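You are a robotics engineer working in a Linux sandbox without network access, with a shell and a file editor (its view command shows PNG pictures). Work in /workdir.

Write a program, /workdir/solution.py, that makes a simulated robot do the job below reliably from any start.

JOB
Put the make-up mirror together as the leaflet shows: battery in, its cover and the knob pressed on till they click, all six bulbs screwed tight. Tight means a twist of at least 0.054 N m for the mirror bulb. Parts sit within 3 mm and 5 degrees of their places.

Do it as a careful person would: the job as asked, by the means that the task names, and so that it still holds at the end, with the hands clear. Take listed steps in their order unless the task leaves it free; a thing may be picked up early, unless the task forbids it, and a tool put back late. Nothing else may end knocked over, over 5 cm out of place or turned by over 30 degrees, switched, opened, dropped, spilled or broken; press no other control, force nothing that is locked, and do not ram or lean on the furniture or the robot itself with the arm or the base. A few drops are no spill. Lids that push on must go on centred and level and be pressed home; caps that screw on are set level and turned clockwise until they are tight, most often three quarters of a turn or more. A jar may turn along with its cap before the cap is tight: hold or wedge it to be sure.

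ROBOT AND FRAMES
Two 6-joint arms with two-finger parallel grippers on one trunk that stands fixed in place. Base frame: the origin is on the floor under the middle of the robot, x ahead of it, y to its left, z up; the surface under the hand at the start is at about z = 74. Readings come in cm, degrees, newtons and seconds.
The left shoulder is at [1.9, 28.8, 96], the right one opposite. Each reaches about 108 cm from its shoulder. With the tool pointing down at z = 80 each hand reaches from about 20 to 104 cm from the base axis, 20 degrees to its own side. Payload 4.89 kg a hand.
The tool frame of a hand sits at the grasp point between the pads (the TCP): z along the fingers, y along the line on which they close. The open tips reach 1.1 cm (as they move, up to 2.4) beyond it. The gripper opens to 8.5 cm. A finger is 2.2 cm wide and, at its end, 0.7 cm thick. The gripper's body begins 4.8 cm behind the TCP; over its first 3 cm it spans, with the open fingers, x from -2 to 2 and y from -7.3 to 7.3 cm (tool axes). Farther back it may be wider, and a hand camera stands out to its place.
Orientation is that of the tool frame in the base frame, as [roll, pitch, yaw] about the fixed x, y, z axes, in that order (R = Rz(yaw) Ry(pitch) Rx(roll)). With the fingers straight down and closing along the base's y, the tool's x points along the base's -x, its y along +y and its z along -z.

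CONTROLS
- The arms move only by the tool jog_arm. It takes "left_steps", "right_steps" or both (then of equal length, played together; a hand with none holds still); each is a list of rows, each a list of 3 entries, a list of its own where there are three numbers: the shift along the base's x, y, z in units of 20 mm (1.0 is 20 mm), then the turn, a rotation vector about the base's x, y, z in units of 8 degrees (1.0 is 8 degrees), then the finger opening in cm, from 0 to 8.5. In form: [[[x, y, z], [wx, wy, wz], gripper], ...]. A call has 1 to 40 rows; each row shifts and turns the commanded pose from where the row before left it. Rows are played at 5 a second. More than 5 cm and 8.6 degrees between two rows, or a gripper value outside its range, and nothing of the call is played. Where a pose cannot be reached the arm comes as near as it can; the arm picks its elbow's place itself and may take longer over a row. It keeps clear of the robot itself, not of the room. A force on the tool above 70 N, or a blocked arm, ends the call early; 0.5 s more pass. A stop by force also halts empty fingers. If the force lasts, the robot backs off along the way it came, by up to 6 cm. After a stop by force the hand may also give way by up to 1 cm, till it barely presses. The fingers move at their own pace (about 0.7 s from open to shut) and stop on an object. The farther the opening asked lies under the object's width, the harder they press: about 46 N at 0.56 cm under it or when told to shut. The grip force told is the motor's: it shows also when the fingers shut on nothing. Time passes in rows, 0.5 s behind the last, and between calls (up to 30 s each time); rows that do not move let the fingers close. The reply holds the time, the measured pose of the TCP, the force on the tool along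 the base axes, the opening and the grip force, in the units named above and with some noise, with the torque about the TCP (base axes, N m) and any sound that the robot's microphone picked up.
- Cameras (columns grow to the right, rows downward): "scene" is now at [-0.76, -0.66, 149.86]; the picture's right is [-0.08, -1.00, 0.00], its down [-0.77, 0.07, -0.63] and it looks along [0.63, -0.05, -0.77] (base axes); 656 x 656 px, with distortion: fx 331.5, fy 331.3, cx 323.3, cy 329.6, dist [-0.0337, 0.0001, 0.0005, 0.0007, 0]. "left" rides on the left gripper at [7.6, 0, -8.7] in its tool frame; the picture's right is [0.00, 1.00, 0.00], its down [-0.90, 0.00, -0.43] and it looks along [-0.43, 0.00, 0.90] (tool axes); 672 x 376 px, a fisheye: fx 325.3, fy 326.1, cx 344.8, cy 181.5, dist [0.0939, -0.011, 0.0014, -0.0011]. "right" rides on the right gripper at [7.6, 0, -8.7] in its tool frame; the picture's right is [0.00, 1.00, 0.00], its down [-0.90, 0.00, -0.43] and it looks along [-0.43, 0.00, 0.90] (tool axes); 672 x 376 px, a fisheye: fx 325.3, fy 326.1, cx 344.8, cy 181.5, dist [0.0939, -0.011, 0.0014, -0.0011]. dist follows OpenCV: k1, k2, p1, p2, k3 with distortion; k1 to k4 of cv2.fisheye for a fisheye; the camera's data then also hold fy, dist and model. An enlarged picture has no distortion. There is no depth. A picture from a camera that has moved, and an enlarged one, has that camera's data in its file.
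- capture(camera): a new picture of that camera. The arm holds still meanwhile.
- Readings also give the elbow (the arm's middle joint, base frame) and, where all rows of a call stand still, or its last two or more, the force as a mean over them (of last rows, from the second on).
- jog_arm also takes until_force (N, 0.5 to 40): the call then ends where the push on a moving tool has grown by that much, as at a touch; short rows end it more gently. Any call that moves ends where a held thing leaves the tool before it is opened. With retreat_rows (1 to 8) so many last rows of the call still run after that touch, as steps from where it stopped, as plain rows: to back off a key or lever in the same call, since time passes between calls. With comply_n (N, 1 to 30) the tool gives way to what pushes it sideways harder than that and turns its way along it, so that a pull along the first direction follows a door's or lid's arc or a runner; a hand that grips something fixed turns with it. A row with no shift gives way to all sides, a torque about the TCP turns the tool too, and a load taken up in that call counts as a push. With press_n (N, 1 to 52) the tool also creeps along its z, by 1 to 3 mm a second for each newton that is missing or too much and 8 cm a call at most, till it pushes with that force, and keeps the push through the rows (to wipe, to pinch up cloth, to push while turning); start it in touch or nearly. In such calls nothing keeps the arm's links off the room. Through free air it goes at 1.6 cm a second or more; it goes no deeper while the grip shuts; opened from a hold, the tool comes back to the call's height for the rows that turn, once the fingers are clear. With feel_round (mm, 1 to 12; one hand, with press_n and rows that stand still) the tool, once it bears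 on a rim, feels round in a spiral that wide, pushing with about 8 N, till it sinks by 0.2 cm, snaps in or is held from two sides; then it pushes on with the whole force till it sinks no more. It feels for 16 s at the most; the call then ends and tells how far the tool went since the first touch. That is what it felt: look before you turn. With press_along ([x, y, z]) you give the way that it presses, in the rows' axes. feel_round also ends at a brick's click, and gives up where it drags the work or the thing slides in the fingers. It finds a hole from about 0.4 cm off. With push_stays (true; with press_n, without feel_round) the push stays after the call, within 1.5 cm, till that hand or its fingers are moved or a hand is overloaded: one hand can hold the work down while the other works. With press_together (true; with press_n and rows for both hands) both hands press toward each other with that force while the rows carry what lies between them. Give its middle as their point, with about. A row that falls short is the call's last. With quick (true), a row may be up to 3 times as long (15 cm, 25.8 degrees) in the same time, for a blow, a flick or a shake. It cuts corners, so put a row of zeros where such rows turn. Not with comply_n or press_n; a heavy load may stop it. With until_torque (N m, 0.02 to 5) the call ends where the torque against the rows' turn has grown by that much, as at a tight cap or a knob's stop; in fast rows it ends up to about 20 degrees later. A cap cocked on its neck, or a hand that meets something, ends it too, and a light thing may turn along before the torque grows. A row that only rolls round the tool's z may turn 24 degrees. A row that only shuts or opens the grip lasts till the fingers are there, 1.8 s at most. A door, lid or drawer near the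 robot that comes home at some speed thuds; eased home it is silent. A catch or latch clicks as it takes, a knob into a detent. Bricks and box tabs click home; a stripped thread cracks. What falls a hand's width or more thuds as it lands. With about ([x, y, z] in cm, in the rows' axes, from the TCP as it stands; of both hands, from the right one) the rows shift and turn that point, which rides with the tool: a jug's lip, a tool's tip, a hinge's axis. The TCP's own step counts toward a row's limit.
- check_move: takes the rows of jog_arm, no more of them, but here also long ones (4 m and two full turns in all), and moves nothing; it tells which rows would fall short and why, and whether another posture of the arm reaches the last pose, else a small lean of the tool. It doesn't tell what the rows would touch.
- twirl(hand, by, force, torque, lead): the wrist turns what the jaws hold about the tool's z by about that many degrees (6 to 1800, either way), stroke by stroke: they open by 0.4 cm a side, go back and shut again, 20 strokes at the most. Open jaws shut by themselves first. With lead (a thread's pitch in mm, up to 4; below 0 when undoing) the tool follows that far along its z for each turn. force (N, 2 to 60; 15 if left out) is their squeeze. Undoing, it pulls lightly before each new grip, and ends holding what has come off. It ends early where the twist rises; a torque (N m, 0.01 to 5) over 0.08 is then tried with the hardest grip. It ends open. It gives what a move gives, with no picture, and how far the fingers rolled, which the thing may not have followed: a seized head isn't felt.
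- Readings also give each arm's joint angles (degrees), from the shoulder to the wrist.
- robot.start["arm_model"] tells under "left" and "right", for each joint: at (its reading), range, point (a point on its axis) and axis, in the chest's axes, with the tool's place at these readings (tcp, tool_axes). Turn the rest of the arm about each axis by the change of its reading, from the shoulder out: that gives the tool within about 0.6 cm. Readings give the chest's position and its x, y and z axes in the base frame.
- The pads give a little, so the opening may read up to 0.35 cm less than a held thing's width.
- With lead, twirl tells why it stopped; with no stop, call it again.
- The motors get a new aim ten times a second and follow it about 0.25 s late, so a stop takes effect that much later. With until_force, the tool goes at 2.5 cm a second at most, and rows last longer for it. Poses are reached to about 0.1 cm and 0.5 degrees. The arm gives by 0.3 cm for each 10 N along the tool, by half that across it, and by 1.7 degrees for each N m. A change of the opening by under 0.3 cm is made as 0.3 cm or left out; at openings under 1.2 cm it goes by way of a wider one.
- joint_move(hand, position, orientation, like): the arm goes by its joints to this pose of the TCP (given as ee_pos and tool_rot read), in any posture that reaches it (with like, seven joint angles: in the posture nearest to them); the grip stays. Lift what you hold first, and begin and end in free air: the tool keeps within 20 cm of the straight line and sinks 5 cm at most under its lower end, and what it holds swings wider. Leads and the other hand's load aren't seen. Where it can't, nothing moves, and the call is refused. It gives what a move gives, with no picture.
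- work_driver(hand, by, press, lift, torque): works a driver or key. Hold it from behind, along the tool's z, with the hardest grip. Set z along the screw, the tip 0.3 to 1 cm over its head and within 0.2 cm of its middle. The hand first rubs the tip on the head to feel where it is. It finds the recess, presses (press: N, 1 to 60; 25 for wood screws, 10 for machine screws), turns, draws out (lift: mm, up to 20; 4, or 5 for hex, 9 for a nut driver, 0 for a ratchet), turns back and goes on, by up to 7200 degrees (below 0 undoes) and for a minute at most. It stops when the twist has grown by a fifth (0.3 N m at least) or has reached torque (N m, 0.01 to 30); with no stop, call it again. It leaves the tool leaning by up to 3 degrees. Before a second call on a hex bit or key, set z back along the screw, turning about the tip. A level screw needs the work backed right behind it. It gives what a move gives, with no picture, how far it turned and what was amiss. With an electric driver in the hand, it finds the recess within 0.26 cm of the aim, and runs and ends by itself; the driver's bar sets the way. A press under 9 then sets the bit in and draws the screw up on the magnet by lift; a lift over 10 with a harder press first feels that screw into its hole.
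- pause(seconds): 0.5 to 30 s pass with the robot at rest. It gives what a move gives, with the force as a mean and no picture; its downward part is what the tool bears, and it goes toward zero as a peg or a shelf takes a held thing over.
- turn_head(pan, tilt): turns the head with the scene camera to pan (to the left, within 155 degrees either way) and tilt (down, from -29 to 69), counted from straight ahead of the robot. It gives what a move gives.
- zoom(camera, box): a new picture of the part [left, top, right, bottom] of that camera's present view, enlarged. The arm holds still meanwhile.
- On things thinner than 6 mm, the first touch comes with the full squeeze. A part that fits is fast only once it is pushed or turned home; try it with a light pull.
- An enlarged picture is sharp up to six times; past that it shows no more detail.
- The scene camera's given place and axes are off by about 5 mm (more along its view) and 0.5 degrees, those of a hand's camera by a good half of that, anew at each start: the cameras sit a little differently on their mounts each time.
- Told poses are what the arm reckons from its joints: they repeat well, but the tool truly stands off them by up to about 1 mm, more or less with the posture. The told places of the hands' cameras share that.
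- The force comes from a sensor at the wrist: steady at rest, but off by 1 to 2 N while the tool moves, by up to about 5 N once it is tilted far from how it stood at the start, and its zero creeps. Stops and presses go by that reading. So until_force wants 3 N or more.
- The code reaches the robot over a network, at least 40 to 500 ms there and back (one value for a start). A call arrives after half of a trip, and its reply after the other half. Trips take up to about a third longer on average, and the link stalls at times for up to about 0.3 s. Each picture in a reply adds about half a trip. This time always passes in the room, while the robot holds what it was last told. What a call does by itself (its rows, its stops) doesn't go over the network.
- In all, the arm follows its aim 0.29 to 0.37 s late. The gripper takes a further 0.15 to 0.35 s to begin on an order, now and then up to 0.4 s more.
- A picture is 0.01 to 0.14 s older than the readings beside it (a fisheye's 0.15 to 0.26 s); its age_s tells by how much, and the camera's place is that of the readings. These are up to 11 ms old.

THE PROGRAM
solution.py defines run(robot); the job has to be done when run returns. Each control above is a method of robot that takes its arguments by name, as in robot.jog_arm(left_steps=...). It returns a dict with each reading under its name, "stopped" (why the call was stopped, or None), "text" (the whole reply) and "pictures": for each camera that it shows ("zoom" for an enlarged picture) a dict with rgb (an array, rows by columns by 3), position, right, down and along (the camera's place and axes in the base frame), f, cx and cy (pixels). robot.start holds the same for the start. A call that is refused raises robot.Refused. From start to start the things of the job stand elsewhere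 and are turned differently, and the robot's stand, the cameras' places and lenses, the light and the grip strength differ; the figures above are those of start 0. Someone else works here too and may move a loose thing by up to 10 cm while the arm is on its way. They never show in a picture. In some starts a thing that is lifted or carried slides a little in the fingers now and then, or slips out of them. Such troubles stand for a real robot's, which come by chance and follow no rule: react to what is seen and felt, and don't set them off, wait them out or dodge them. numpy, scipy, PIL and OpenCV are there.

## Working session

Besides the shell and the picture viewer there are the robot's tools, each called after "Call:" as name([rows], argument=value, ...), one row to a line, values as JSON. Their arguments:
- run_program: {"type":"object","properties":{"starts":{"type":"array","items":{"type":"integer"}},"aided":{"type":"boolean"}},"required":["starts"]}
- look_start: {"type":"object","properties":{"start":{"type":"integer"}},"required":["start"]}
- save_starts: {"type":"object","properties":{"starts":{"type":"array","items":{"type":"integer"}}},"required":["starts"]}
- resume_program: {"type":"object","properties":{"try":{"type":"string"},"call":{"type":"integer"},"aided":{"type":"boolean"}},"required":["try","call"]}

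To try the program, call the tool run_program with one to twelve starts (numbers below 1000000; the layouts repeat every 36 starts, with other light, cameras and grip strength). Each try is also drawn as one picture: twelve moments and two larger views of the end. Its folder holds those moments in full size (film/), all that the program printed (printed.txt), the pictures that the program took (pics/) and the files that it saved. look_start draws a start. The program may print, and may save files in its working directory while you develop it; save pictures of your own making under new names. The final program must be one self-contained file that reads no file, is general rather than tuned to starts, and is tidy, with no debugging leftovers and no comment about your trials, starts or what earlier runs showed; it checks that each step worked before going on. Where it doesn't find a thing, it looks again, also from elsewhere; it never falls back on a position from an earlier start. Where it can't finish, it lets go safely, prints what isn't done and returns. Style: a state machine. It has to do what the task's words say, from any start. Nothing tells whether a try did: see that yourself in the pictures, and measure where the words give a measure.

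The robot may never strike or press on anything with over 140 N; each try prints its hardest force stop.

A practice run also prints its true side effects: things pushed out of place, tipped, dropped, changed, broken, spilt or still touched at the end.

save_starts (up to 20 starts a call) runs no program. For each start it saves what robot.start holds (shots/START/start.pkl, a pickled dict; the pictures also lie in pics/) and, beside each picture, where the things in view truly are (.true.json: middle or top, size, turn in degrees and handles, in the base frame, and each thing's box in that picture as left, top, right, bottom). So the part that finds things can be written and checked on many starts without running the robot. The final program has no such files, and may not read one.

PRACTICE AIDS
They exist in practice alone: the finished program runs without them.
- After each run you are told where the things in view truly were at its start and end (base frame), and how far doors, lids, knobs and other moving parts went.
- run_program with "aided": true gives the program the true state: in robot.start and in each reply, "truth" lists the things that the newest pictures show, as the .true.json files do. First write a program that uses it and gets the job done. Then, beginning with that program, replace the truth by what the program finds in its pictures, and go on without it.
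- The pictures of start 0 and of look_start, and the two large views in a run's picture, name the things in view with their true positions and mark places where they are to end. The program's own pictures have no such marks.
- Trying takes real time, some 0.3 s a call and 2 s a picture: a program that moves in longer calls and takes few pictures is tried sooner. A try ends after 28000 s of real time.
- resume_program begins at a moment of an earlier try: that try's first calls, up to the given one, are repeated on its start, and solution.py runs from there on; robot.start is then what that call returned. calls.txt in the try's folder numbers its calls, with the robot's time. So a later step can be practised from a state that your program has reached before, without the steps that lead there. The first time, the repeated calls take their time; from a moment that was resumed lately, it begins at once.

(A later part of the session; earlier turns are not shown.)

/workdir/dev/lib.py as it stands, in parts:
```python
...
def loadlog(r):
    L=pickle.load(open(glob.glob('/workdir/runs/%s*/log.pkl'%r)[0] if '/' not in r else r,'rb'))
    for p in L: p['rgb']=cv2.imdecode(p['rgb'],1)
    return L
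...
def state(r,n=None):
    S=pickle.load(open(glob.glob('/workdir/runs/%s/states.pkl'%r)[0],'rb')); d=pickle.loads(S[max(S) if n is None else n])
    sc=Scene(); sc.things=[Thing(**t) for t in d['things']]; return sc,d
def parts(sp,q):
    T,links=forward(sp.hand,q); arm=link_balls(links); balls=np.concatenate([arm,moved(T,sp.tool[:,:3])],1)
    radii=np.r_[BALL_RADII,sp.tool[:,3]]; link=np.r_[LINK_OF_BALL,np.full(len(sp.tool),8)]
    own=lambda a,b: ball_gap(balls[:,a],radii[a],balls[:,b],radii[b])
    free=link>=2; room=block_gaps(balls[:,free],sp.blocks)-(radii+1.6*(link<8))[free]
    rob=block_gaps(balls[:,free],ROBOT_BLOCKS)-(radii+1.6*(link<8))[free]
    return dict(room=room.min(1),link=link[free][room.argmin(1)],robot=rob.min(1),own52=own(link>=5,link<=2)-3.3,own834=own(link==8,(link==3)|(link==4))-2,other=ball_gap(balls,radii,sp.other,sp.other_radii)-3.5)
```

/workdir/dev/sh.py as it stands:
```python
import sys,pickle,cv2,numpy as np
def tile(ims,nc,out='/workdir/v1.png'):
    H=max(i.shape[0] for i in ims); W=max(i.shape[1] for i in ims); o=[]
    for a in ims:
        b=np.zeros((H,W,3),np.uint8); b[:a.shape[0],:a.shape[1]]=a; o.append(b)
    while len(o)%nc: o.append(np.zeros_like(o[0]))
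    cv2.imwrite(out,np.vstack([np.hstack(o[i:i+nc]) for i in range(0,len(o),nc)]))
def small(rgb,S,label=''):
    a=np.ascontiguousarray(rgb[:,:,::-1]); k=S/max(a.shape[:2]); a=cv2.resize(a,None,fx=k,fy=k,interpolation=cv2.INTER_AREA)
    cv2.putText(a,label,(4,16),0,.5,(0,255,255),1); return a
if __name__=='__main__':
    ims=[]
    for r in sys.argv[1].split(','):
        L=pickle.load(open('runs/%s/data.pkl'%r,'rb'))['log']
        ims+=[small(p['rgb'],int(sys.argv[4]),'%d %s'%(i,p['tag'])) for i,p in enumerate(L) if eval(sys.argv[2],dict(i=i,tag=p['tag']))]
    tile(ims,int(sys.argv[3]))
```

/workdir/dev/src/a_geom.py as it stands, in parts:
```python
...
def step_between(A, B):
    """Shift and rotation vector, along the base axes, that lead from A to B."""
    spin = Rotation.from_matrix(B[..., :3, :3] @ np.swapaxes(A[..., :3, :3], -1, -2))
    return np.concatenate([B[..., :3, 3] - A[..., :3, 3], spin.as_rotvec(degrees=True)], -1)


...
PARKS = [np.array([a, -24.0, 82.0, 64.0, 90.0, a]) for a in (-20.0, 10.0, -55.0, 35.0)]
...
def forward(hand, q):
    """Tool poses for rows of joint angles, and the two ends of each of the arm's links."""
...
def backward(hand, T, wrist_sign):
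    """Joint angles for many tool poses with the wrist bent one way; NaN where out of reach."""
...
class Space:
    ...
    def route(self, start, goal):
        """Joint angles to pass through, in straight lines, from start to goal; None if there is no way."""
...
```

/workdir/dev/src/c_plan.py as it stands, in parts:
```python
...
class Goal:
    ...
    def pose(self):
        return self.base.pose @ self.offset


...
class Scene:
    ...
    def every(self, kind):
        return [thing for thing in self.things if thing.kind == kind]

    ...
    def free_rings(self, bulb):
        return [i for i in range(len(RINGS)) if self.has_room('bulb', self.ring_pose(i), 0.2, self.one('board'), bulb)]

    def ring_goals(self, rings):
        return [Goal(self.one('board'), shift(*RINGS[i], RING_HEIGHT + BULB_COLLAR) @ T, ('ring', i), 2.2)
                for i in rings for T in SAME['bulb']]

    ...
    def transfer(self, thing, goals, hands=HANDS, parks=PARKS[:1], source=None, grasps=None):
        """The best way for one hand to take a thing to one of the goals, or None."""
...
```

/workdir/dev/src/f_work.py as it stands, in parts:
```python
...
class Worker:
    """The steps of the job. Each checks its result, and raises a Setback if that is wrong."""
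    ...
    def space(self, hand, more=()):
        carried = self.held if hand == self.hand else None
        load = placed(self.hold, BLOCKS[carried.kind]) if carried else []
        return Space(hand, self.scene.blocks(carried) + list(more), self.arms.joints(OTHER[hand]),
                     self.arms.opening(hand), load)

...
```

```bash
cd /workdir && cat dev/src/da_find.py; cat dev/lib.py; cat dev/note.py
```

```text
# ---------------------------------------------------------------- finding things

COUNT = {'cover': 1, 'battery': 1, 'bulb': 6, 'knob': 1}
GOOD_FIT = 0.45
TOP_EDGES = {'foot': [rectangle((0, 0, 0), (20, 13.5), 2.25)],
             'frame': [rectangle((0, 0, 0.9), (20, 23), 1.2), rectangle((0, 0, 0.9), (11.2, 20.4))]}
KIT_OUTLINE = [Marking(rectangle((*BOARD_MIDDLE, 0), BOARD_SIZE - 1.0))] + [
    Marking(moved(pose, edge)) for kind, pose in (('foot', FOOT_ON_BOARD), ('frame', FRAME_IN_CRADLE))
    for edge in TOP_EDGES[kind]]


def find_level(views, shape, poses, tries=5, spacing=6.5):
    """The best fit of a flat shape near any of many poses, and its quality."""
    ends = np.vstack([piece.ends for piece in shape])
    cuts = (np.linalg.norm(ends[:, 1] - ends[:, 0], axis=1) / spacing).astype(int)
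    points = np.array([a + (b - a) * (k + 0.5) / n for (a, b), n in zip(ends, cuts) for k in range(n)])
    tangents = np.repeat(unit(ends[:, 1] - ends[:, 0]), cuts, 0)
    scores = []
    for part in np.array_split(poses, len(poses) // 2000 + 1):
        total, seen = 0, 0
        for view in views:
            pixels = view.project(moved(part, points))
            normals = unit(view.project(moved(part, points + 0.1 * tangents)) - pixels)[..., ::-1] * (1, -1)
            total = total + along_edges(view, pixels, normals, 6).sum(1)
            seen = seen + view.holds(pixels).sum(1)
        scores.append(total / (seen + 0.4 * len(points)))
    scores, fits = np.concatenate(scores), []
    for _ in range(tries):
        guess = poses[scores.argmax()]
        fits.append(fit(views, shape, guess, (2, 2, 0, 0, 0, 3)))
        scores[np.abs(step_between(guess, poses)).max(1) < 8] = -1
    return best_of(fits)


def find_board(views):
    spots = motion([(x, y, BOARD_Z, 0, 0, 0) for x in np.arange(30, 105, 2.5) for y in np.arange(-70, 80, 2.5)])
    return find_level(views, KIT_OUTLINE, np.concatenate([spots @ turn(Z, yaw) for yaw in range(-180, 1, 5)]))


def find_leaflet(views, board):
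    card = [Marking(moved(LEAFLET_FACE, rectangle((0, 14.85, 0), (42.3, 29.7))))]
    spots = motion([(x, y, TABLE_Z - BOARD_Z, 0, 0, yaw)
                    for x in range(-24, 20, 2) for y in np.arange(21, 32, 1.5) for yaw in range(-9, 10, 3)])
    return find_level(views, card, board @ spots, 3)


def find_moved(view, scene, thing):
    """The foot or the lying frame, anywhere near where it was, and the quality of the fit."""
    heights = [BOARD_Z + RESTING_HEIGHT[thing.kind]] + [BOARD_Z + FRAME_IN_CRADLE[2, 3]] * (thing.kind == 'frame')
    outline, fits = [Marking(edge) for edge in TOP_EDGES[thing.kind]], []
    for height in heights:
        spots = motion([(thing.pose[0, 3] + x, thing.pose[1, 3] + y, height, 0, 0, 0)
                        for x, y in product(np.arange(-15, 15.1, 1.0), repeat=2)])
        level, _ = find_level([view], outline, np.concatenate([spots @ turn(Z, a) for a in range(0, 180, 5)]), 4, 2.2)
        fits += [fit([view], SHAPE[thing.kind], level @ turn(Z, a), doubt, scene.blockers(thing))
                 for a in (0, 180) for doubt in ((0.5, 0.5, 0, 0, 0, 1.5), (0.7, 0.7, 0.7, 4, 4, 2))]
    return best_of((pose, quality + 0.04 * is_level(pose)) for pose, quality in fits)


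def is_level(pose):
    return pose[2, 2] > 1 - 1e-6


def ground_under(spots):
    """Height of board or table under points given in the board's frame."""
    return np.where((np.abs(spots[..., :2] - BOARD_MIDDLE) < BOARD_SIZE / 2).all(-1), 0, TABLE_Z - BOARD_Z)


def likeness(view, kind, points):
    """How much the picture looks like a part of this kind at each point: by its tint, or by being round."""
    centres = view.project(points)[:, None]
    colours = np.log(cv2.GaussianBlur(view.rgb, (0, 0), 1.0) + 6)
    if kind in ('battery', 'cover'):
        red, green, blue = sample(colours, centres)[:, 0].T
        pink = red - 1.55 * green + 0.55 * blue
        pink -= np.median(pink)
        if kind == 'battery':
            return np.clip(pink / -0.35, 0, 1)
        return np.clip(pink / 0.15, 0, 1) * (green > np.median(green) - 0.4) * (pink < 0.5)
    sight = unit(points - view.eye)
    across = unit(np.cross(sight, X))
    spokes = circle((0, 0, 0), 1, 20)[:, :2] @ np.stack([across, np.cross(sight, across)], 1)
    radius = 1.8 if kind == 'bulb' else 1.4
    rim = view.project(points[:, None] + radius * spokes)
    inside = np.concatenate([centres, view.project(points[:, None] + 0.5 * radius * spokes[:, ::3])], 1)
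    patchy = np.ptp(sample(colours, inside)[..., 1], axis=1)
    return along_edges(view, rim, unit(rim - centres), 2.0).mean(1) * np.clip(1.4 - 0.8 * patchy, 0.4, 1)


def likely_spots(view, scene, kind):
    """Points where the view may show a part of this kind that is not known yet, the likeliest first."""
    board = scene.one('board')
    xs, ys = np.arange(-55, 60, 0.4), np.arange(-24.5, 42, 0.4)
    spots = np.stack([*np.meshgrid(xs, ys), np.zeros((len(ys), len(xs)))], -1).reshape(-1, 3)
    spots[:, 2] = ground_under(spots) + RESTING_HEIGHT[kind]
    points = moved(board.pose, spots)
    clear = (view.eye[2] - points[:, 2] > 0.66 * np.linalg.norm(view.eye - points, axis=1)) & (
        block_gaps(points, scene.blocks(board)) > 0.4)
    clear[clear] = view.sees(points[clear], scene.blockers(board))
    if kind == 'knob':
        clear &= np.linalg.norm(spots[:, None, :2] - RINGS, axis=2).min(1) > 1.8
    score = np.zeros(len(spots))
    if clear.any():
        score[clear] = np.concatenate([likeness(view, kind, part) for part in np.array_split(points[clear], 2)])
    score = cv2.GaussianBlur(score.reshape(len(ys), -1), (0, 0), 3 if kind in ('battery', 'cover') else 0.5).ravel()
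    while score.max() > 0.33:
        best = points[score.argmax()]
        score[np.linalg.norm(points - best, axis=1) < 2.6] = 0
        if block_gaps(best, scene.blocks(board)) > 0.4:
            yield best


def likely_poses(view, kind, point):
    """The three ways of lying near the point that suit the picture best."""
    if kind == 'bulb':
        ways = [turn(Z, yaw) @ turn(X, tilt) for yaw in range(0, 360, 15) for tilt in (70, 90)]
    else:
        ways = [turn(Z, yaw) for yaw in range(0, 1 if kind == 'knob' else 180, 12)]
    nudges = motion([(x, y, 0, 0, 0, 0) for x, y in product(np.linspace(-0.9, 0.9, 9), repeat=2)])
    ranked = []
    for guess in shift(*point) @ np.array(ways):
        line = Outline(view, SHAPE[kind], guess, (), 80)
        score = line.agreement(nudges @ guess, 0.15) / (len(line.points) + 10)
        ranked.append((score.max(), nudges[score.argmax()] @ guess))
    return [guess for _, guess in sorted(ranked, key=lambda found: -found[0])[:3]]


def recognise(view, scene, kind, point):
    """The part of this kind that the view shows near the point, or None."""
    blockers = scene.blockers()
    for index in range(len(RINGS)) if kind == 'bulb' else ():
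        standing = scene.ring_pose(index)
        if np.linalg.norm(np.cross(standing[:3, 3] - point, unit(point - view.eye))) < 1.0:
            pose, quality = fit([view], SHAPE[kind], standing, (0.15, 0.15, 0.05, 1, 1, 0), blockers)
            if quality > 0.55 and distance(pose, standing) < 0.45:
                return Thing(kind, standing, ('ring', index))
    pose, quality = fit_loose(view, scene, kind, likely_poses(view, kind, point), blockers)
    note('recognise', kind, round(quality, 2), pose, view=view, items=[(kind, pose)])  # DEV
    good = quality > GOOD_FIT and scene.has_room(kind, pose, -0.9, scene.one('board'))
    return Thing(kind, pose) if good else None


def fit_loose(view, scene, kind, guesses, blockers):
    """The best fit of a loose part from any of the guesses, and its quality."""
    if kind != 'bulb':
        return best_of(fit_flat(view, scene, kind, guess, blockers) for guess in guesses)

    def fit_bulb(guess):
        pose, quality = fit([view], SHAPE[kind], guess, (0.3, 0.3, 0.3, 8, 8, 8), blockers)
        neck_seen = view.sees(moved(pose, [(0, 0, -2.3), (0, 0, -3.5)]), [*blockers, (pose, SHAPE[kind][:1])])
        return pose, quality - 0.1 * (abs(pose[2, 2]) > 0.6) - 0.08 * (not neck_seen.any())

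    pose, quality = best_of(fit_bulb(guess) for guess in guesses)
    # The globe alone makes a fair fit, whichever way the thread points.
    headings = range(0, 360, 24) if 0.3 < quality < 0.64 else ()
    return best_of([(pose, quality)] + [fit_bulb(shift(*pose[:3, 3]) @ turn(Z, a) @ turn(X, 83)) for a in headings])


def fit_flat(view, scene, kind, guess, blockers):
    """Fits battery, cover or knob; one that seems to lie level on board or table is taken to do so exactly."""
    tilt, spin = (10, 0) if kind == 'knob' else (5, 5)
    pose, quality = fit([view], SHAPE[kind], guess, (0.3, 0.3, 0.3, tilt, tilt, spin), blockers)

    def levelled(T):
        height = BOARD_Z + ground_under(moved(inverse(scene.one('board').pose), T[:3, 3])) + RESTING_HEIGHT[kind]
        sight = T[:3, 3] - view.eye
        level = shift(*(view.eye + sight * (height - view.eye[2]) / sight[2])) @ turn(Z, yaw_of(T))
        return fit([view], SHAPE[kind], level, (0.15, 0.15, 0, 0, 0, spin / 2), blockers)

    level, level_quality = best_of(levelled(T) for T in (guess, pose))
    return (level, level_quality) if level_quality > quality - 0.04 else (pose, quality)
import sys,time,pickle,glob,os; sys.path.insert(0,'/workdir/dev')
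for f in sorted(glob.glob('/workdir/dev/src/*.py'))+['/workdir/dev/truthscene.py','/workdir/dev/note.py']: exec(compile(open(f).read(),f,'exec'))
from sh import tile,small
np.set_printoptions(precision=2,suppress=True,linewidth=200)
RUNS=sorted(glob.glob('/workdir/runs/009_*')+glob.glob('/workdir/runs/010_*'),key=lambda r:int(r.split('start')[1]))
def load(r):
    D=pickle.load(open(r+'/data.pkl','rb')); return D['log'],scene_from_truth(D['truth'])
def mk(p,err=np.eye(4)): return View(p,p['hand'],p['tool'],p['opening'],err)
def draw(view,items,k=2,blockers=(),crop=None,label=''):
    a=cv2.resize(view.picture['rgb'][:,:,::-1],None,fx=k,fy=k,interpolation=cv2.INTER_CUBIC); allp=[]
    a=(255*(a/255.)**.8).astype(np.uint8)
    for shape,pose in items:
        o=Outline(view,shape,pose,blockers,500); allp.append(o.pixels)
        for u in o.pixels: cv2.circle(a,tuple(int(round(v)) for v in (u+.5)*k-.5),1 if k>2 else 0,(0,0,255),-1)
    if crop:
        P=np.vstack(allp)*k
        if len(P):
            c=(P.min(0)+P.max(0))/2; x,y=np.clip(c-crop/2,0,np.maximum(np.array(a.shape[1::-1])-crop,0)).astype(int); a=a[y:y+crop,x:x+crop].copy()
        else: a=a[:crop,:crop].copy()
    cv2.putText(a,label,(4,16),0,.5,(0,255,255),1)
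    return a

def loadlog(r):
    L=pickle.load(open(glob.glob('/workdir/runs/%s*/log.pkl'%r)[0] if '/' not in r else r,'rb'))
    for p in L: p['rgb']=cv2.imdecode(p['rgb'],1)
    return L
def mkv(p): return View(p,p['hand'],p['tool'],p['opening'],p['mount'])
def scene_of(p):
    sc=Scene(); sc.things=[Thing(*t) for t in p['things']]; return sc
def state(r,n=None):
    S=pickle.load(open(glob.glob('/workdir/runs/%s/states.pkl'%r)[0],'rb')); d=pickle.loads(S[max(S) if n is None else n])
    sc=Scene(); sc.things=[Thing(**t) for t in d['things']]; return sc,d
def parts(sp,q):
    T,links=forward(sp.hand,q); arm=link_balls(links); balls=np.concatenate([arm,moved(T,sp.tool[:,:3])],1)
    radii=np.r_[BALL_RADII,sp.tool[:,3]]; link=np.r_[LINK_OF_BALL,np.full(len(sp.tool),8)]
    own=lambda a,b: ball_gap(balls[:,a],radii[a],balls[:,b],radii[b])
    free=link>=2; room=block_gaps(balls[:,free],sp.blocks)-(radii+1.6*(link<8))[free]
    rob=block_gaps(balls[:,free],ROBOT_BLOCKS)-(radii+1.6*(link<8))[free]
    return dict(room=room.min(1),link=link[free][room.argmin(1)],robot=rob.min(1),own52=own(link>=5,link<=2)-3.3,own834=own(link==8,(link==3)|(link==4))-2,other=ball_gap(balls,radii,sp.other,sp.other_radii)-3.5)
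import pickle, time
class _Note:
    def __init__(s): s.log=[]; s.truth=[]; s.worker=None; s.n=0
    def start(s,robot): s.truth=list(robot.start.get('truth') or []); s.f=open('notes.txt','w')
    def fmt(s,v):
        if isinstance(v,np.ndarray):
            if v.shape==(4,4): return '%s@%.0f'%(s.fmt(v[:3,3]),yaw_of(v))
            return '['+' '.join('%.2f'%x for x in v.ravel())+']'
        if isinstance(v,(float,np.floating)): return '%.2f'%v
        return str(v)
    def __call__(s,*a,view=None,items=()):
        if not hasattr(s,'f'): return
        now=s.worker.arms.now if s.worker else {}
        txt=' '.join(s.fmt(v) for v in a)
        names={'battery':'mirror battery','cover':'battery cover','knob':'dimmer knob','bulb':'mirror bulb','frame':'mirror frame','foot':'mirror foot','leaflet':'mirror leaflet'}
        off={'bulb':(0,0,-.87),'frame':(0,-3.5,.6),'foot':(0,0,1.0),'leaflet':(0,0,13.3)}
        for k,T in items:
            c=[t for t in (getattr(s,'last',None) or []) if t['name']==names.get(k)]
            if c:
                p=moved(T,off.get(k,(0,0,0))); t=min(c,key=lambda t:np.linalg.norm(p-t['centre']))
                txt+=' |%s err %s tilt %d/%d'%(k[:3],s.fmt(p-t['centre']),t['tilt'],angle_between(T[:3,2],Z))
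        if view is not None:
            s.log.append(dict(view.picture,hand=view.hand,tool=view.tool,opening=s.worker.arms.opening(view.hand),mount=s.worker.arms.mount_error[view.hand],items=list(items),tag=txt,things=[(t.kind,t.pose,t.place) for t in s.worker.scene.things]))
            s.log[-1]['rgb']=cv2.imencode('.jpg',view.picture['rgb'],[1,97])[1]
            txt+=' #%d'%(len(s.log)-1)
        s.f.write('%d c%d %s\n'%(now.get('clock',0),s.n,txt)); s.f.flush()
    def save(s):
        w=s.worker; th=w.scene.things
        s.states=getattr(s,'states',{})
        s.states[s.n]=pickle.dumps(dict(things=[dict(t.__dict__) for t in th],mount=w.arms.mount_error,jaws=w.arms.jaws,hand=w.hand,held=th.index(w.held) if w.held in th else None,hold=w.hold,width=w.width,lens={h:dict(l,rgb=np.zeros((376,672,0))) for h,l in w.arms.lens.items() if h in HANDS}))
    def restore(s,w):
        if RESUME is None: return False
        import base64
        s.n=RESUME[0]; d=pickle.loads(base64.b64decode(RESUME[1])); w.scene.things=[Thing(**{k:v for k,v in t.items() if k!='failures'}) for t in d['things']]; w.calibrated=list(HANDS); w.arms.mount_error=d['mount']; w.arms.jaws=d['jaws']; w.hand=d['hand']
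        w.held=None if d['held'] is None else w.scene.things[d['held']]; w.hold=d['hold']; w.width=d['width']; w.arms.lens=d['lens']; return True
    def end(s):
        pickle.dump(getattr(s,'states',{}),open('states.pkl','wb'))
        pickle.dump(s.log,open('log.pkl','wb')); s('end cpu %.0f'%time.process_time())
note=_Note()
RESUME=None
```

```bash
cd /workdir && ls runs/020_start14; grep -n -B6 -A6 "stopped" runs/020_start14/notes.txt | head -60 | cut -c1-330; echo ------; grep -n -B6 -A4 "stopped" runs/020_start47/notes.txt | head -40 | cut -c1-330
```

```text
calls.txt
film
film.png
log.pkl
notes.txt
pics
printed.txt
solution.py
states.pkl
59-250 c120 base board 0.71 [0.04 -0.02 0.00 0.00 0.00 -0.03] #31
60-252 c121 above [-0.80 0.00 1.40] |bul err [-0.04 0.04 0.06] tilt 1/0
61-255 c122 lowered 0.06 [-1.30 0.60 4.90] [] |bul err [0.04 0.06 0.04] tilt 1/0
62-259 c124 let go [-0.50 0.10 2.00] [] |bul err [0.03 0.06 -0.02] tilt 0/0
63-259 c125 placed bulb 0.62 0.01 [-0.00 -0.00 0.01 0.52 0.17 -0.09] |bul err [0.03 0.06 -0.01] tilt 0/0 #32
64-259 c125 take bulb left 0.60 0.15 1.00 -20.00 ('ring', 0)
65:274 c127 stopped None ["left hand out of reach, approached as far as the arm can: row 26 (row 26: the arm would meet the robot's body; short by 0.4 cm and 1.0 degrees)"]
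66:274 c127 SETBACK stand_bulbs the left hand was stopped on its way: a pose was out of reach
67-274 c127 take bulb left 0.60 0.15 1.00 -20.00 ('ring', 0)
68:276 c128 stopped None ["left hand out of reach, approached as far as the arm can: row 1 (row 1: the arm would meet the robot's body; short by 0.7 cm and 1.0 degrees)"]
69:276 c128 SETBACK stand_bulbs the left hand was stopped on its way: a pose was out of reach
70-276 c128 take bulb left 0.60 0.15 1.00 -20.00 ('ring', 0)
71:278 c129 stopped None ["left hand out of reach, approached as far as the arm can: row 1 (row 1: the arm would meet the robot's body; short by 0.6 cm and 1.0 degrees)"]
72:278 c129 SETBACK stand_bulbs the left hand was stopped on its way: a pose was out of reach
73-278 c129 take bulb left 0.60 0.15 1.00 -20.00 ('ring', 0)
74:281 c130 stopped None ["left hand out of reach, approached as far as the arm can: row 1 (row 1: the arm would meet the robot's body; short by 0.7 cm and 1.0 degrees)"]
75:281 c130 SETBACK stand_bulbs the left hand was stopped on its way: a pose was out of reach
76-281 c130 take bulb left 0.60 0.15 1.00 -20.00 ('ring', 0)
77:283 c131 stopped None ["left hand out of reach, approached as far as the arm can: row 1 (row 1: the arm would meet the robot's body; short by 0.7 cm and 1.0 degrees)"]
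78:283 c131 SETBACK stand_bulbs the left hand was stopped on its way: a pose was out of reach
79-283 c131 take bulb left 0.60 0.15 1.00 -20.00 ('ring', 0)
80:285 c132 stopped None ["left hand out of reach, approached as far as the arm can: row 1 (row 1: the arm would meet the robot's body; short by 0.7 cm and 1.0 degrees)"]
81:285 c132 SETBACK stand_bulbs the left hand was stopped on its way: a pose was out of reach
82-285 c132 take bulb left 0.60 0.15 1.00 -20.00 ('ring', 0)
83:287 c133 stopped None ["left hand out of reach, approached as far as the arm can: row 1 (row 1: the arm would meet the robot's body; short by 0.7 cm and 1.0 degrees)"]
84:287 c133 SETBACK stand_bulbs the left hand was stopped on its way: a pose was out of reach
85-287 c133 take bulb left 0.60 0.15 1.00 -20.00 ('ring', 0)
86:289 c134 stopped None ["left hand out of reach, approached as far as the arm can: row 1 (row 1: the arm would meet the robot's body; short by 0.7 cm and 1.0 degrees)"]
87:289 c134 SETBACK stand_bulbs the left hand was stopped on its way: a pose was out of reach
88-289 c134 take bulb left 0.60 0.15 1.00 -20.00 ('ring', 0)
89:291 c135 stopped None ["left hand out of reach, approached as far as the arm can: row 1 (row 1: the arm would meet the robot's body; short by 0.7 cm and 1.0 degrees)"]
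90:291 c135 SETBACK stand_bulbs the left hand was stopped on its way: a pose was out of reach
91-291 c135 take bulb left 0.60 0.15 1.00 -20.00 ('ring', 0)
92:294 c136 stopped None ["left hand out of reach, approached as far as the arm can: row 1 (row 1: the arm would meet the robot's body; short by 0.7 cm and 1.0 degrees)"]
93:294 c136 SETBACK stand_bulbs the left hand was stopped on its way: a pose was out of reach
94-294 c136 take bulb left 0.60 0.15 1.00 -20.00 ('ring', 0)
95:296 c137 stopped None ["left hand out of reach, approached as far as the arm can: row 1 (row 1: the arm would meet the robot's body; short by 0.7 cm and 1.0 degrees)"]
96:296 c137 SETBACK stand_bulbs the left hand was stopped on its way: a pose was out of reach
97-296 c137 take bulb left 0.60 0.15 1.00 -20.00 ('ring', 0)
98:298 c138 stopped None ["left hand out of reach, approached as far as the arm can: row 1 (row 1: the arm would meet the robot's body; short by 0.7 cm and 1.0 degrees)"]
99:298 c138 SETBACK stand_bulbs the left hand was stopped on its way: a pose was out of reach
100-306 c140 end cpu 37
------
156-795 c335 socket 1 0.79 [-0.00 -0.03 0.05 -0.11 -0.06 -0.14] |fra err [0.17 -0.05 0.02] tilt 90/90 #72
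157-795 c335  |fra err [0.17 -0.05 0.02] tilt 90/90 #73
158-807 c342 in 0.33 0.54 True 0.49 |bul err [-0.12 -0.03 0.05] tilt 90/90 |fra err [0.07 -0.05 0.02] tilt 90/90
159-815 c344 turned 0.59 None 3.31 [] |bul err [-0.16 -0.04 -0.02] tilt 90/90 |fra err [0.17 0.05 0.02] tilt 90/90
160-818 c346 pull 0.46 0.28
161-820 c348 pull 0.45 1.89
162:833 c352 stopped None ["left hand out of reach, approached as far as the arm can: row 30 (row 30: the arm would meet the robot's body; short by 0.5 cm and 0.0 degrees)"]
163:833 c352 SETBACK screw_bulbs the left hand was stopped on its way: a pose was out of reach
164-835 c355 socket 1 0.80 [-0.05 -0.14 -0.09 -0.08 0.38 0.96] |fra err [0.03 -0.06 -0.08] tilt 90/90 #74
165-835 c355  |fra err [0.03 -0.06 -0.08] tilt 90/90 #75
166-942 c377 twirled 1 [120, 120, 120, 120, 120, (29, 'the twist at t'), (1, 'the twist at t')] 1.07 [] |bul err [-0.10 -0.09 -0.07] tilt 90/90 |fra err [0.03 -0.16 -0.08] tilt 90/90
167-946 c380 placed bulb 0.76 0.11 [-0.10 0.02 0.04 -0.03 0.45 -0.10] |bul err [-0.19 -0.07 -0.04] tilt 90/89 #76
--
190-1153 c450  |fra err [-0.03 -0.03 -0.06] tilt 90/90 #87
191-1160 c454 in 0.52 0.60 False -0.09 |bul err [-0.11 -0.01 -0.01] tilt 94/90 |fra err [-0.23 -0.03 -0.06] tilt 89/90
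192-1169 c456 turned 0.86 None 1.63 [] |bul err [0.03 0.06 0.05] tilt 89/90 |fra err [-0.23 0.07 -0.06] tilt 89/90
193-1172 c458 pull 0.80 0.21
194-1174 c460 pull 0.61 1.11
195-1177 c462 pull 0.47 2.59
196:1184 c466 stopped None ["left hand out of reach, approached as far as the arm can: row 1 (row 1: the arm would meet the robot's body; short by 0.9 cm and 0.0 degrees)"]
197:1184 c466 SETBACK screw_bulbs the left hand was stopped on its way: a pose was out of reach
198:1185 c467 stopped None ["left hand out of reach, approached as far as the arm can: row 1 (row 1: the arm would meet the robot's body; short by 1.0 cm and 0.0 degrees)"]
199:1185 c467 SETBACK screw_bulbs the left hand was stopped on its way: a pose was out of reach
200:1186 c468 stopped None ["left hand out of reach, approached as far as the arm can: row 1 (row 1: the arm would meet the robot's body; short by 1.0 cm and 0.0 degrees)"]
201:1186 c468 SETBACK screw_bulbs the left hand was stopped on its way: a pose was out of reach
202:1187 c469 stopped None ["left hand out of reach, approached as far as the arm can: row 1 (row 1: the arm would meet the robot's body; short by 1.0 cm and 0.0 degrees)"]
203:1187 c469 SETBACK screw_bulbs the left hand was stopped on its way: a pose was out of reach
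204:1188 c470 stopped None ["left hand out of reach, approached as far as the arm can: row 1 (row 1: the arm would meet the robot's body; short by 1.0 cm and 0.0 degrees)"]
205:1188 c470 SETBACK screw_bulbs the left hand was stopped on its way: a pose was out of reach
206:1190 c471 stopped None ["left hand out of reach, approached as far as the arm can: row 1 (row 1: the arm would meet the robot's body; short by 1.0 cm and 0.0 degrees)"]
207:1190 c471 SETBACK screw_bulbs the left hand was stopped on its way: a pose was out of reach
208:1191 c472 stopped None ["left hand out of reach, approached as far as the arm can: row 1 (row 1: the arm would meet the robot's body; short by 1.0 cm and 0.0 degrees)"]
209:1191 c472 SETBACK screw_bulbs the left hand was stopped on its way: a pose was out of reach
210:1192 c473 stopped None ["left hand out of reach, approached as far as the arm can: row 1 (row 1: the arm would meet the robot's body; short by 1.0 cm and 0.0 degrees)"]
211:1192 c473 SETBACK screw_bulbs the left hand was stopped on its way: a pose was out of reach
212:1193 c474 stopped None ["left hand out of reach, approached as far as the arm can: row 1 (row 1: the arm would meet the robot's body; short by 1.0 cm and 0.0 degrees)"]
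213:1193 c474 SETBACK screw_bulbs the left hand was stopped on its way: a pose was out of reach
214:1194 c475 stopped None ["left hand out of reach, approached as far as the arm can: row 1 (row 1: the arm would meet the robot's body; short by 1.0 cm and 0.0 degrees)"]
215:1194 c475 SETBACK screw_bulbs the left hand was stopped on its way: a pose was out of reach
216:1195 c476 stopped None ["left hand out of reach, approached as far as the arm can: row 1 (row 1: the arm would meet the robot's body; short by 1.0 cm and 0.0 degrees)"]
```

```bash
cd /workdir && sed -n '122,132p' runs/020_start14/calls.txt | cut -c1-900; cat dev/resume.py
```

```text
122 255.4 s jog_arm
123 257.4 s jog_arm
124 259.7 s jog_arm
125 259.8 s zoom
126 268.1 s jog_arm
127 274.2 s jog_arm
128 276.3 s jog_arm
129 278.9 s jog_arm
130 281.2 s jog_arm
131 283.4 s jog_arm
132 285.6 s jog_arm
import sys,pickle,base64,glob
r,n=sys.argv[1],int(sys.argv[2])
S=pickle.load(open(glob.glob('/workdir/runs/%s*/states.pkl'%r)[0],'rb'))
s=''.join(open(f).read() for f in sorted(glob.glob('/workdir/dev/src/*.py')))+open('/workdir/dev/note.py').read()
s+='RESUME=(%d,%r)\n'%(n,base64.b64encode(S[n]))
if len(sys.argv)>3: s+=open(sys.argv[3]).read()
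open('/workdir/solution.py','w').write(s); compile(s,'s','exec')
```

```bash
cd /workdir && cat > /tmp/t14.py <<'E'
exec(open('/workdir/dev/lib.py').read())
class FA:
    def __init__(s,q,op): s.q=q; s.op=op
    def joints(s,h): return s.q[h]
    def opening(s,h): return s.op
def worker(sc,q,op):
    w=Worker.__new__(Worker); w.scene=sc; w.arms=FA(q,op); w.hand='left'; w.held=None; return w
L=loadlog('020_start14'); p=L[32]
sc,d=state('020_start14',126)
for sg in (1,-1): print(backward('left',p['tool'],sg))
q0=backward('left',p['tool'],1)[0]
w=worker(sc,{'left':q0,'right':PARKS[0]},4.9)
lying=[b for b in sc.every('bulb') if b.place is None]
plans=[(sc.transfer(t,sc.ring_goals(sc.free_rings(t))),t) for t in lying]
plan,t=min((o for o in plans if o[0]),key=lambda o:o[0].cost)
q1=backward('left',t.pose@plan.grasp.look,plan.sign)[0]
r=np.array(w.route('left',q1)); print(r)
dense=np.vstack([np.linspace(a,b,12) for a,b in zip(r,r[1:])])
P=parts(w.space('left'),dense)
for i,q in enumerate(dense): print(q,{k:round(float(v[i]),1) for k,v in P.items()}, forward('left',q)[0][0,:3,3])
E
python /tmp/t14.py
```

```text
[[ 31.15  28.99 120.12 127.03 140.3  118.16]]
[[  31.15   52.62   86.82  -62.63 -140.3   -61.84]]
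[[ 31.15  28.99 120.12 127.03 140.3  118.16]
 [ 33.74  22.72 115.96 113.79 139.26 121.84]
 [ 22.55  11.99 131.26 158.6  123.77 138.46]
 [-28.64   2.91 159.37 198.14  68.98 153.61]
 [-28.64  30.64 160.5  227.    68.98 153.61]]
[ 31.15  28.99 120.12 127.03 140.3  118.16] {'room': 1.8, 'link': 8.0, 'robot': 9.6, 'own52': 20.7, 'own834': 2.1, 'other': 29.7} [46.51 23.61 81.45]
[ 31.39  28.42 119.74 125.83 140.2  118.5 ] {'room': 2.1, 'link': 8.0, 'robot': 9.6, 'own52': 20.8, 'own834': 2.1, 'other': 29.5} [46.5  23.37 81.95]
[ 31.62  27.85 119.36 124.63 140.11 118.83] {'room': 2.5, 'link': 8.0, 'robot': 9.6, 'own52': 20.9, 'own834': 2.1, 'other': 29.4} [46.48 23.14 82.45]
[ 31.86  27.28 118.98 123.42 140.01 119.17] {'room': 2.9, 'link': 8.0, 'robot': 9.6, 'own52': 21.1, 'own834': 2.1, 'other': 29.3} [46.45 22.92 82.96]
[ 32.09  26.71 118.6  122.22 139.92 119.5 ] {'room': 3.3, 'link': 8.0, 'robot': 9.6, 'own52': 21.2, 'own834': 2.1, 'other': 29.2} [46.41 22.69 83.47]
[ 32.33  26.14 118.23 121.02 139.83 119.84] {'room': 3.7, 'link': 8.0, 'robot': 9.6, 'own52': 21.3, 'own834': 2.1, 'other': 29.0} [46.37 22.47 83.99]
[ 32.57  25.57 117.85 119.81 139.73 120.17] {'room': 4.2, 'link': 8.0, 'robot': 9.6, 'own52': 21.4, 'own834': 2.1, 'other': 28.9} [46.32 22.26 84.52]
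[ 32.8   25.   117.47 118.61 139.64 120.51] {'room': 4.7, 'link': 8.0, 'robot': 9.6, 'own52': 21.6, 'own834': 2.1, 'other': 28.8} [46.26 22.05 85.05]
[ 33.04  24.43 117.09 117.4  139.54 120.84] {'room': 5.2, 'link': 8.0, 'robot': 9.6, 'own52': 21.7, 'own834': 2.1, 'other': 28.6} [46.19 21.85 85.59]
[ 33.27  23.86 116.71 116.2  139.45 121.17] {'room': 5.7, 'link': 8.0, 'robot': 9.6, 'own52': 21.8, 'own834': 2.1, 'other': 28.5} [46.11 21.65 86.13]
[ 33.51  23.29 116.34 115.   139.36 121.51] {'room': 6.2, 'link': 8.0, 'robot': 9.6, 'own52': 21.9, 'own834': 2.1, 'other': 28.4} [46.03 21.45 86.67]
[ 33.74  22.72 115.96 113.79 139.26 121.84] {'room': 6.7, 'link': 8.0, 'robot': 9.6, 'own52': 22.0, 'own834': 2.1, 'other': 28.2} [45.93 21.26 87.23]
[ 33.74  22.72 115.96 113.79 139.26 121.84] {'room': 6.7, 'link': 8.0, 'robot': 9.6, 'own52': 22.0, 'own834': 2.1, 'other': 28.2} [45.93 21.26 87.23]
[ 32.72  21.75 117.35 117.87 137.86 123.35] {'room': 6.3, 'link': 8.0, 'robot': 9.6, 'own52': 21.6, 'own834': 2.2, 'other': 29.2} [46.19 21.57 87.09]
[ 31.71  20.77 118.74 121.94 136.45 124.86] {'room': 5.9, 'link': 8.0, 'robot': 9.6, 'own52': 21.2, 'own834': 2.4, 'other': 30.1} [46.48 21.86 87.01]
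[ 30.69  19.79 120.13 126.01 135.04 126.38] {'room': 5.5, 'link': 8.0, 'robot': 9.6, 'own52': 20.6, 'own834': 2.6, 'other': 30.9} [46.79 22.12 86.99]
[ 29.67  18.82 121.52 130.09 133.63 127.89] {'room': 5.3, 'link': 8.0, 'robot': 9.6, 'own52': 20.1, 'own834': 2.8, 'other': 31.6} [47.12 22.37 87.03]
[ 28.65  17.84 122.91 134.16 132.22 129.4 ] {'room': 5.1, 'link': 8.0, 'robot': 9.6, 'own52': 19.6, 'own834': 3.0, 'other': 32.3} [47.47 22.6  87.15]
[ 27.64  16.87 124.3  138.23 130.81 130.91] {'room': 5.0, 'link': 8.0, 'robot': 9.6, 'own52': 19.1, 'own834': 3.2, 'other': 33.0} [47.84 22.82 87.33]
[ 26.62  15.89 125.69 142.31 129.41 132.42] {'room': 5.0, 'link': 8.0, 'robot': 9.6, 'own52': 18.6, 'own834': 3.4, 'other': 33.6} [48.21 23.04 87.59]
[ 25.6   14.91 127.09 146.38 128.   133.93] {'room': 5.1, 'link': 8.0, 'robot': 9.6, 'own52': 18.1, 'own834': 3.6, 'other': 34.1} [48.58 23.26 87.93]
[ 24.58  13.94 128.48 150.45 126.59 135.44] {'room': 5.2, 'link': 8.0, 'robot': 9.6, 'own52': 17.5, 'own834': 3.9, 'other': 34.4} [48.95 23.48 88.34]
[ 23.57  12.96 129.87 154.53 125.18 136.95] {'room': 5.5, 'link': 8.0, 'robot': 9.6, 'own52': 16.9, 'own834': 4.1, 'other': 34.6} [49.32 23.7  88.84]
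[ 22.55  11.99 131.26 158.6  123.77 138.46] {'room': 5.9, 'link': 8.0, 'robot': 9.6, 'own52': 16.3, 'own834': 4.4, 'other': 34.8} [49.66 23.93 89.42]
[ 22.55  11.99 131.26 158.6  123.77 138.46] {'room': 5.9, 'link': 8.0, 'robot': 9.6, 'own52': 16.3, 'own834': 4.4, 'other': 34.8} [49.66 23.93 89.42]
[ 17.89  11.16 133.81 162.2  118.79 139.84] {'room': 4.3, 'link': 8.0, 'robot': 9.6, 'own52': 15.1, 'own834': 5.2, 'other': 35.5} [49.77 26.04 88.3 ]
[ 13.24  10.33 136.37 165.79 113.81 141.21] {'room': 3.2, 'link': 8.0, 'robot': 9.6, 'own52': 14.0, 'own834': 6.1, 'other': 36.2} [49.78 27.97 87.39]
[  8.59   9.51 138.92 169.39 108.83 142.59] {'room': 2.7, 'link': 8.0, 'robot': 9.6, 'own52': 12.7, 'own834': 7.0, 'other': 36.8} [49.73 29.74 86.7 ]
[  3.93   8.68 141.48 172.98 103.85 143.97] {'room': 2.9, 'link': 8.0, 'robot': 9.6, 'own52': 11.3, 'own834': 7.7, 'other': 37.5} [49.62 31.38 86.23]
[ -0.72   7.86 144.04 176.57  98.87 145.35] {'room': 3.4, 'link': 8.0, 'robot': 9.6, 'own52': 9.9, 'own834': 8.4, 'other': 38.1} [49.47 32.88 85.97]
[ -5.37   7.03 146.59 180.17  93.89 146.72] {'room': 4.2, 'link': 8.0, 'robot': 9.6, 'own52': 8.5, 'own834': 9.0, 'other': 38.1} [49.27 34.26 85.93]
[-10.03   6.21 149.15 183.76  88.91 148.1 ] {'room': 5.2, 'link': 8.0, 'robot': 9.6, 'own52': 7.1, 'own834': 9.7, 'other': 38.2} [49.03 35.53 86.1 ]
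[-14.68   5.38 151.7  187.36  83.92 149.48] {'room': 6.2, 'link': 8.0, 'robot': 9.6, 'own52': 5.6, 'own834': 10.3, 'other': 38.4} [48.76 36.7  86.46]
[-19.33   4.56 154.26 190.95  78.94 150.86] {'room': 7.2, 'link': 8.0, 'robot': 9.6, 'own52': 4.0, 'own834': 10.9, 'other': 38.7} [48.44 37.77 87.02]
[-23.99   3.73 156.81 194.55  73.96 152.23] {'room': 8.0, 'link': 8.0, 'robot': 9.6, 'own52': 2.4, 'own834': 11.4, 'other': 39.2} [48.08 38.74 87.76]
[-28.64   2.91 159.37 198.14  68.98 153.61] {'room': 9.0, 'link': 8.0, 'robot': 9.6, 'own52': 0.7, 'own834': 12.0, 'other': 39.8} [47.68 39.6  88.66]
[-28.64   2.91 159.37 198.14  68.98 153.61] {'room': 9.0, 'link': 8.0, 'robot': 9.6, 'own52': 0.7, 'own834': 12.0, 'other': 39.8} [47.68 39.6  88.66]
[-28.64   5.43 159.47 200.77  68.98 153.61] {'room': 8.4, 'link': 8.0, 'robot': 9.6, 'own52': 0.7, 'own834': 12.0, 'other': 39.8} [47.8  39.67 88.01]
[-28.64   7.95 159.57 203.39  68.98 153.61] {'room': 7.8, 'link': 8.0, 'robot': 9.6, 'own52': 0.7, 'own834': 12.0, 'other': 39.8} [47.9  39.73 87.37]
[-28.64  10.47 159.68 206.01  68.98 153.61] {'room': 7.1, 'link': 8.0, 'robot': 9.6, 'own52': 0.6, 'own834': 12.0, 'other': 39.8} [47.98 39.77 86.72]
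[-28.64  12.99 159.78 208.64  68.98 153.61] {'room': 6.5, 'link': 8.0, 'robot': 9.6, 'own52': 0.6, 'own834': 12.0, 'other': 39.8} [48.03 39.79 86.08]
[-28.64  15.51 159.88 211.26  68.98 153.61] {'room': 6.0, 'link': 8.0, 'robot': 9.6, 'own52': 0.6, 'own834': 12.0, 'other': 39.8} [48.05 39.81 85.43]
[-28.64  18.03 159.98 213.88  68.98 153.61] {'room': 5.4, 'link': 8.0, 'robot': 9.6, 'own52': 0.5, 'own834': 12.0, 'other': 39.8} [48.05 39.81 84.79]
[-28.64  20.55 160.09 216.51  68.98 153.61] {'room': 4.9, 'link': 8.0, 'robot': 9.6, 'own52': 0.5, 'own834': 12.0, 'other': 39.8} [48.02 39.79 84.15]
[-28.64  23.08 160.19 219.13  68.98 153.61] {'room': 4.4, 'link': 8.0, 'robot': 9.6, 'own52': 0.5, 'own834': 12.0, 'other': 39.8} [47.97 39.76 83.51]
[-28.64  25.6  160.29 221.75  68.98 153.61] {'room': 4.0, 'link': 8.0, 'robot': 9.6, 'own52': 0.5, 'own834': 12.0, 'other': 39.8} [47.9  39.72 82.89]
[-28.64  28.12 160.39 224.37  68.98 153.61] {'room': 3.6, 'link': 8.0, 'robot': 9.4, 'own52': 0.4, 'own834': 12.0, 'other': 39.8} [47.8  39.67 82.27]
[-28.64  30.64 160.5  227.    68.98 153.61] {'room': 3.0, 'link': 8.0, 'robot': 8.8, 'own52': 0.4, 'own834': 12.0, 'other': 39.8} [47.68 39.6  81.66]
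```

View /workdir/runs/020_start14/film.png

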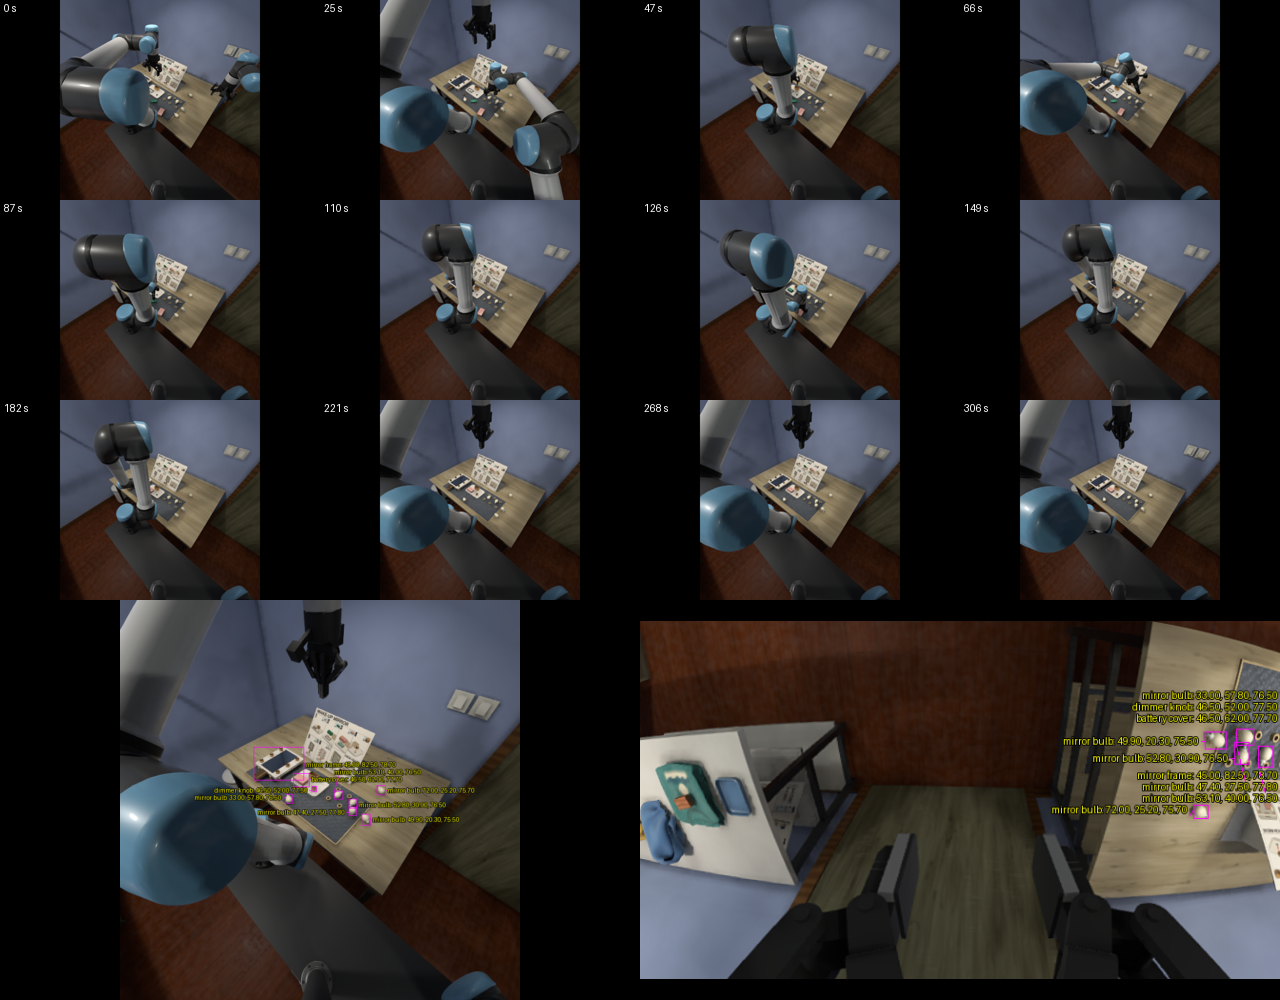

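```bash
cd /workdir && cat > /tmp/t14.py <<'E'
exec(open('/workdir/dev/lib.py').read())
class FA:
    def __init__(s,q,op): s.q=q; s.op=op
    def joints(s,h): return s.q[h]
    def opening(s,h): return s.op
def worker(sc,q,op):
    w=Worker.__new__(Worker); w.scene=sc; w.arms=FA(q,op); w.hand='left'; w.held=None; return w
def rows(hand,route,pace=1):
    dense = np.vstack([np.linspace(a, b, int(np.abs(b - a).max() * 3) + 2) for a, b in zip(route, route[1:])])
    poses = forward(hand, dense)[0]
    steps = step_between(poses[:-1], poses[1:])
    way = np.r_[0, np.cumsum(np.maximum(np.linalg.norm(steps[:, :3], axis=1) / 4.0, np.linalg.norm(steps[:, 3:], axis=1) / 7.5) / pace)]
    rows = int(way[-1]) + 4
    length = np.minimum(np.minimum(np.arange(rows) + 1, rows - np.arange(rows)) / 4, 1)
    marks = np.searchsorted(way, np.cumsum(length) / length.sum() * way[-1] - 1e-9)
    return dense[np.minimum(marks,len(dense)-1)]
def show(w,hand,r,lo=0):
    dense=rows(hand,r); P=parts(w.space(hand),dense)
    for i,q in enumerate(dense):
        if i+1>=lo: print(i+1,q.round(0),' '.join('%s %.1f'%(k,v[i]) for k,v in P.items()), forward(hand,q)[0][0,:3,3].round(0))
if __name__=='__main__':
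    sc,d=state('020_start14',126)
    w=worker(sc,{'left':PARKS[0],'right':PARKS[0]},4.9)
    lying=[b for b in sc.every('bulb') if b.place is None]
    plans=[(sc.transfer(t,sc.ring_goals(sc.free_rings(t))),t) for t in lying]
    plan,t=min((o for o in plans if o[0]),key=lambda o:o[0].cost)
    q1=backward('left',t.pose@plan.grasp.look,plan.sign)[0]
    r=np.array(w.route('left',q1)); print(r)
    show(w,'left',r,18)
E
python /tmp/t14.py; ls dev; grep -l "would meet" -r runs/*/printed.txt runs/*/notes.txt | head -30
```

```text
[[-20.   -24.    82.    64.    90.   -20.  ]
 [-20.   -24.    82.    64.    90.   -20.  ]
 [-28.64   2.91 159.37 198.14  68.98 153.61]
 [-28.64  30.64 160.5  227.    68.98 153.61]]
18 [-26.  -6. 134. 154.  76.  97.] room 9.6 link 2.0 robot 9.6 own52 14.9 own834 11.2 other 36.6 [56. 45. 97.]
19 [-26.  -5. 137. 160.  75. 104.] room 9.6 link 2.0 robot 9.6 own52 13.5 own834 11.3 other 37.2 [55. 44. 96.]
20 [-27.  -4. 141. 166.  74. 112.] room 9.6 link 2.0 robot 9.6 own52 11.7 own834 11.4 other 37.9 [54. 44. 94.]
21 [-27.  -2. 144. 171.  73. 119.] room 9.6 link 2.0 robot 9.6 own52 9.9 own834 11.5 other 38.5 [53. 43. 93.]
22 [-27.  -1. 147. 177.  72. 126.] room 9.6 link 2.0 robot 9.6 own52 8.1 own834 11.6 other 39.2 [52. 43. 91.]
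23 [-28.  -0. 150. 183.  71. 134.] room 9.4 link 8.0 robot 9.6 own52 6.4 own834 11.7 other 39.7 [51. 42. 90.]
24 [-28.   1. 154. 188.  71. 141.] room 8.9 link 8.0 robot 9.6 own52 4.3 own834 11.8 other 39.7 [50. 41. 90.]
25 [-28.   2. 157. 194.  70. 149.] room 8.8 link 8.0 robot 9.6 own52 2.1 own834 11.9 other 39.8 [49. 40. 89.]
26 [-29.   7. 160. 203.  69. 154.] room 7.9 link 8.0 robot 9.6 own52 0.7 own834 12.0 other 39.8 [48. 40. 88.]
27 [-29.  19. 160. 215.  69. 154.] room 5.2 link 8.0 robot 9.6 own52 0.5 own834 12.0 other 39.8 [48. 40. 85.]
28 [-29.  27. 160. 223.  69. 154.] room 3.8 link 8.0 robot 9.6 own52 0.4 own834 12.0 other 39.8 [48. 40. 83.]
29 [-29.  31. 160. 227.  69. 154.] room 3.0 link 8.0 robot 8.8 own52 0.4 own834 12.0 other 39.8 [48. 40. 82.]
base0.py
build.sh
cal.pkl
collect.py
e1.py
e2.py
e3.py
e4.py
ed.py
ev.sh
kin0.py
lay.py
layouts.pkl
lib.py
note.py
pp.sh
rect.py
resume.py
sh.py
shapefit.py
sheet.py
show.py
show2.py
src
src_v1
src_v2
t_a.py
t_b.py
t_b6.py
t_b7.py
t_c.py
t_d.py
t_e.py
t_f.py
t_f1.py
t_f2.py
t_f3.py
t_g.py
t_kin.py
t_l.py
t_mc.py
t_p2.py
t_plan.py
t_r.py
t_u.py
t_v1.py
t_v2.py
t_v3.py
t_v4.py
t_v5.py
t_v6.py
t_v7.py
t_w.py
t_w2.py
truthscene.py
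x0.py
x1.py
x2.py
runs/008_start13/printed.txt
runs/019_start2/notes.txt
runs/020_start14/notes.txt
runs/020_start47/notes.txt
```

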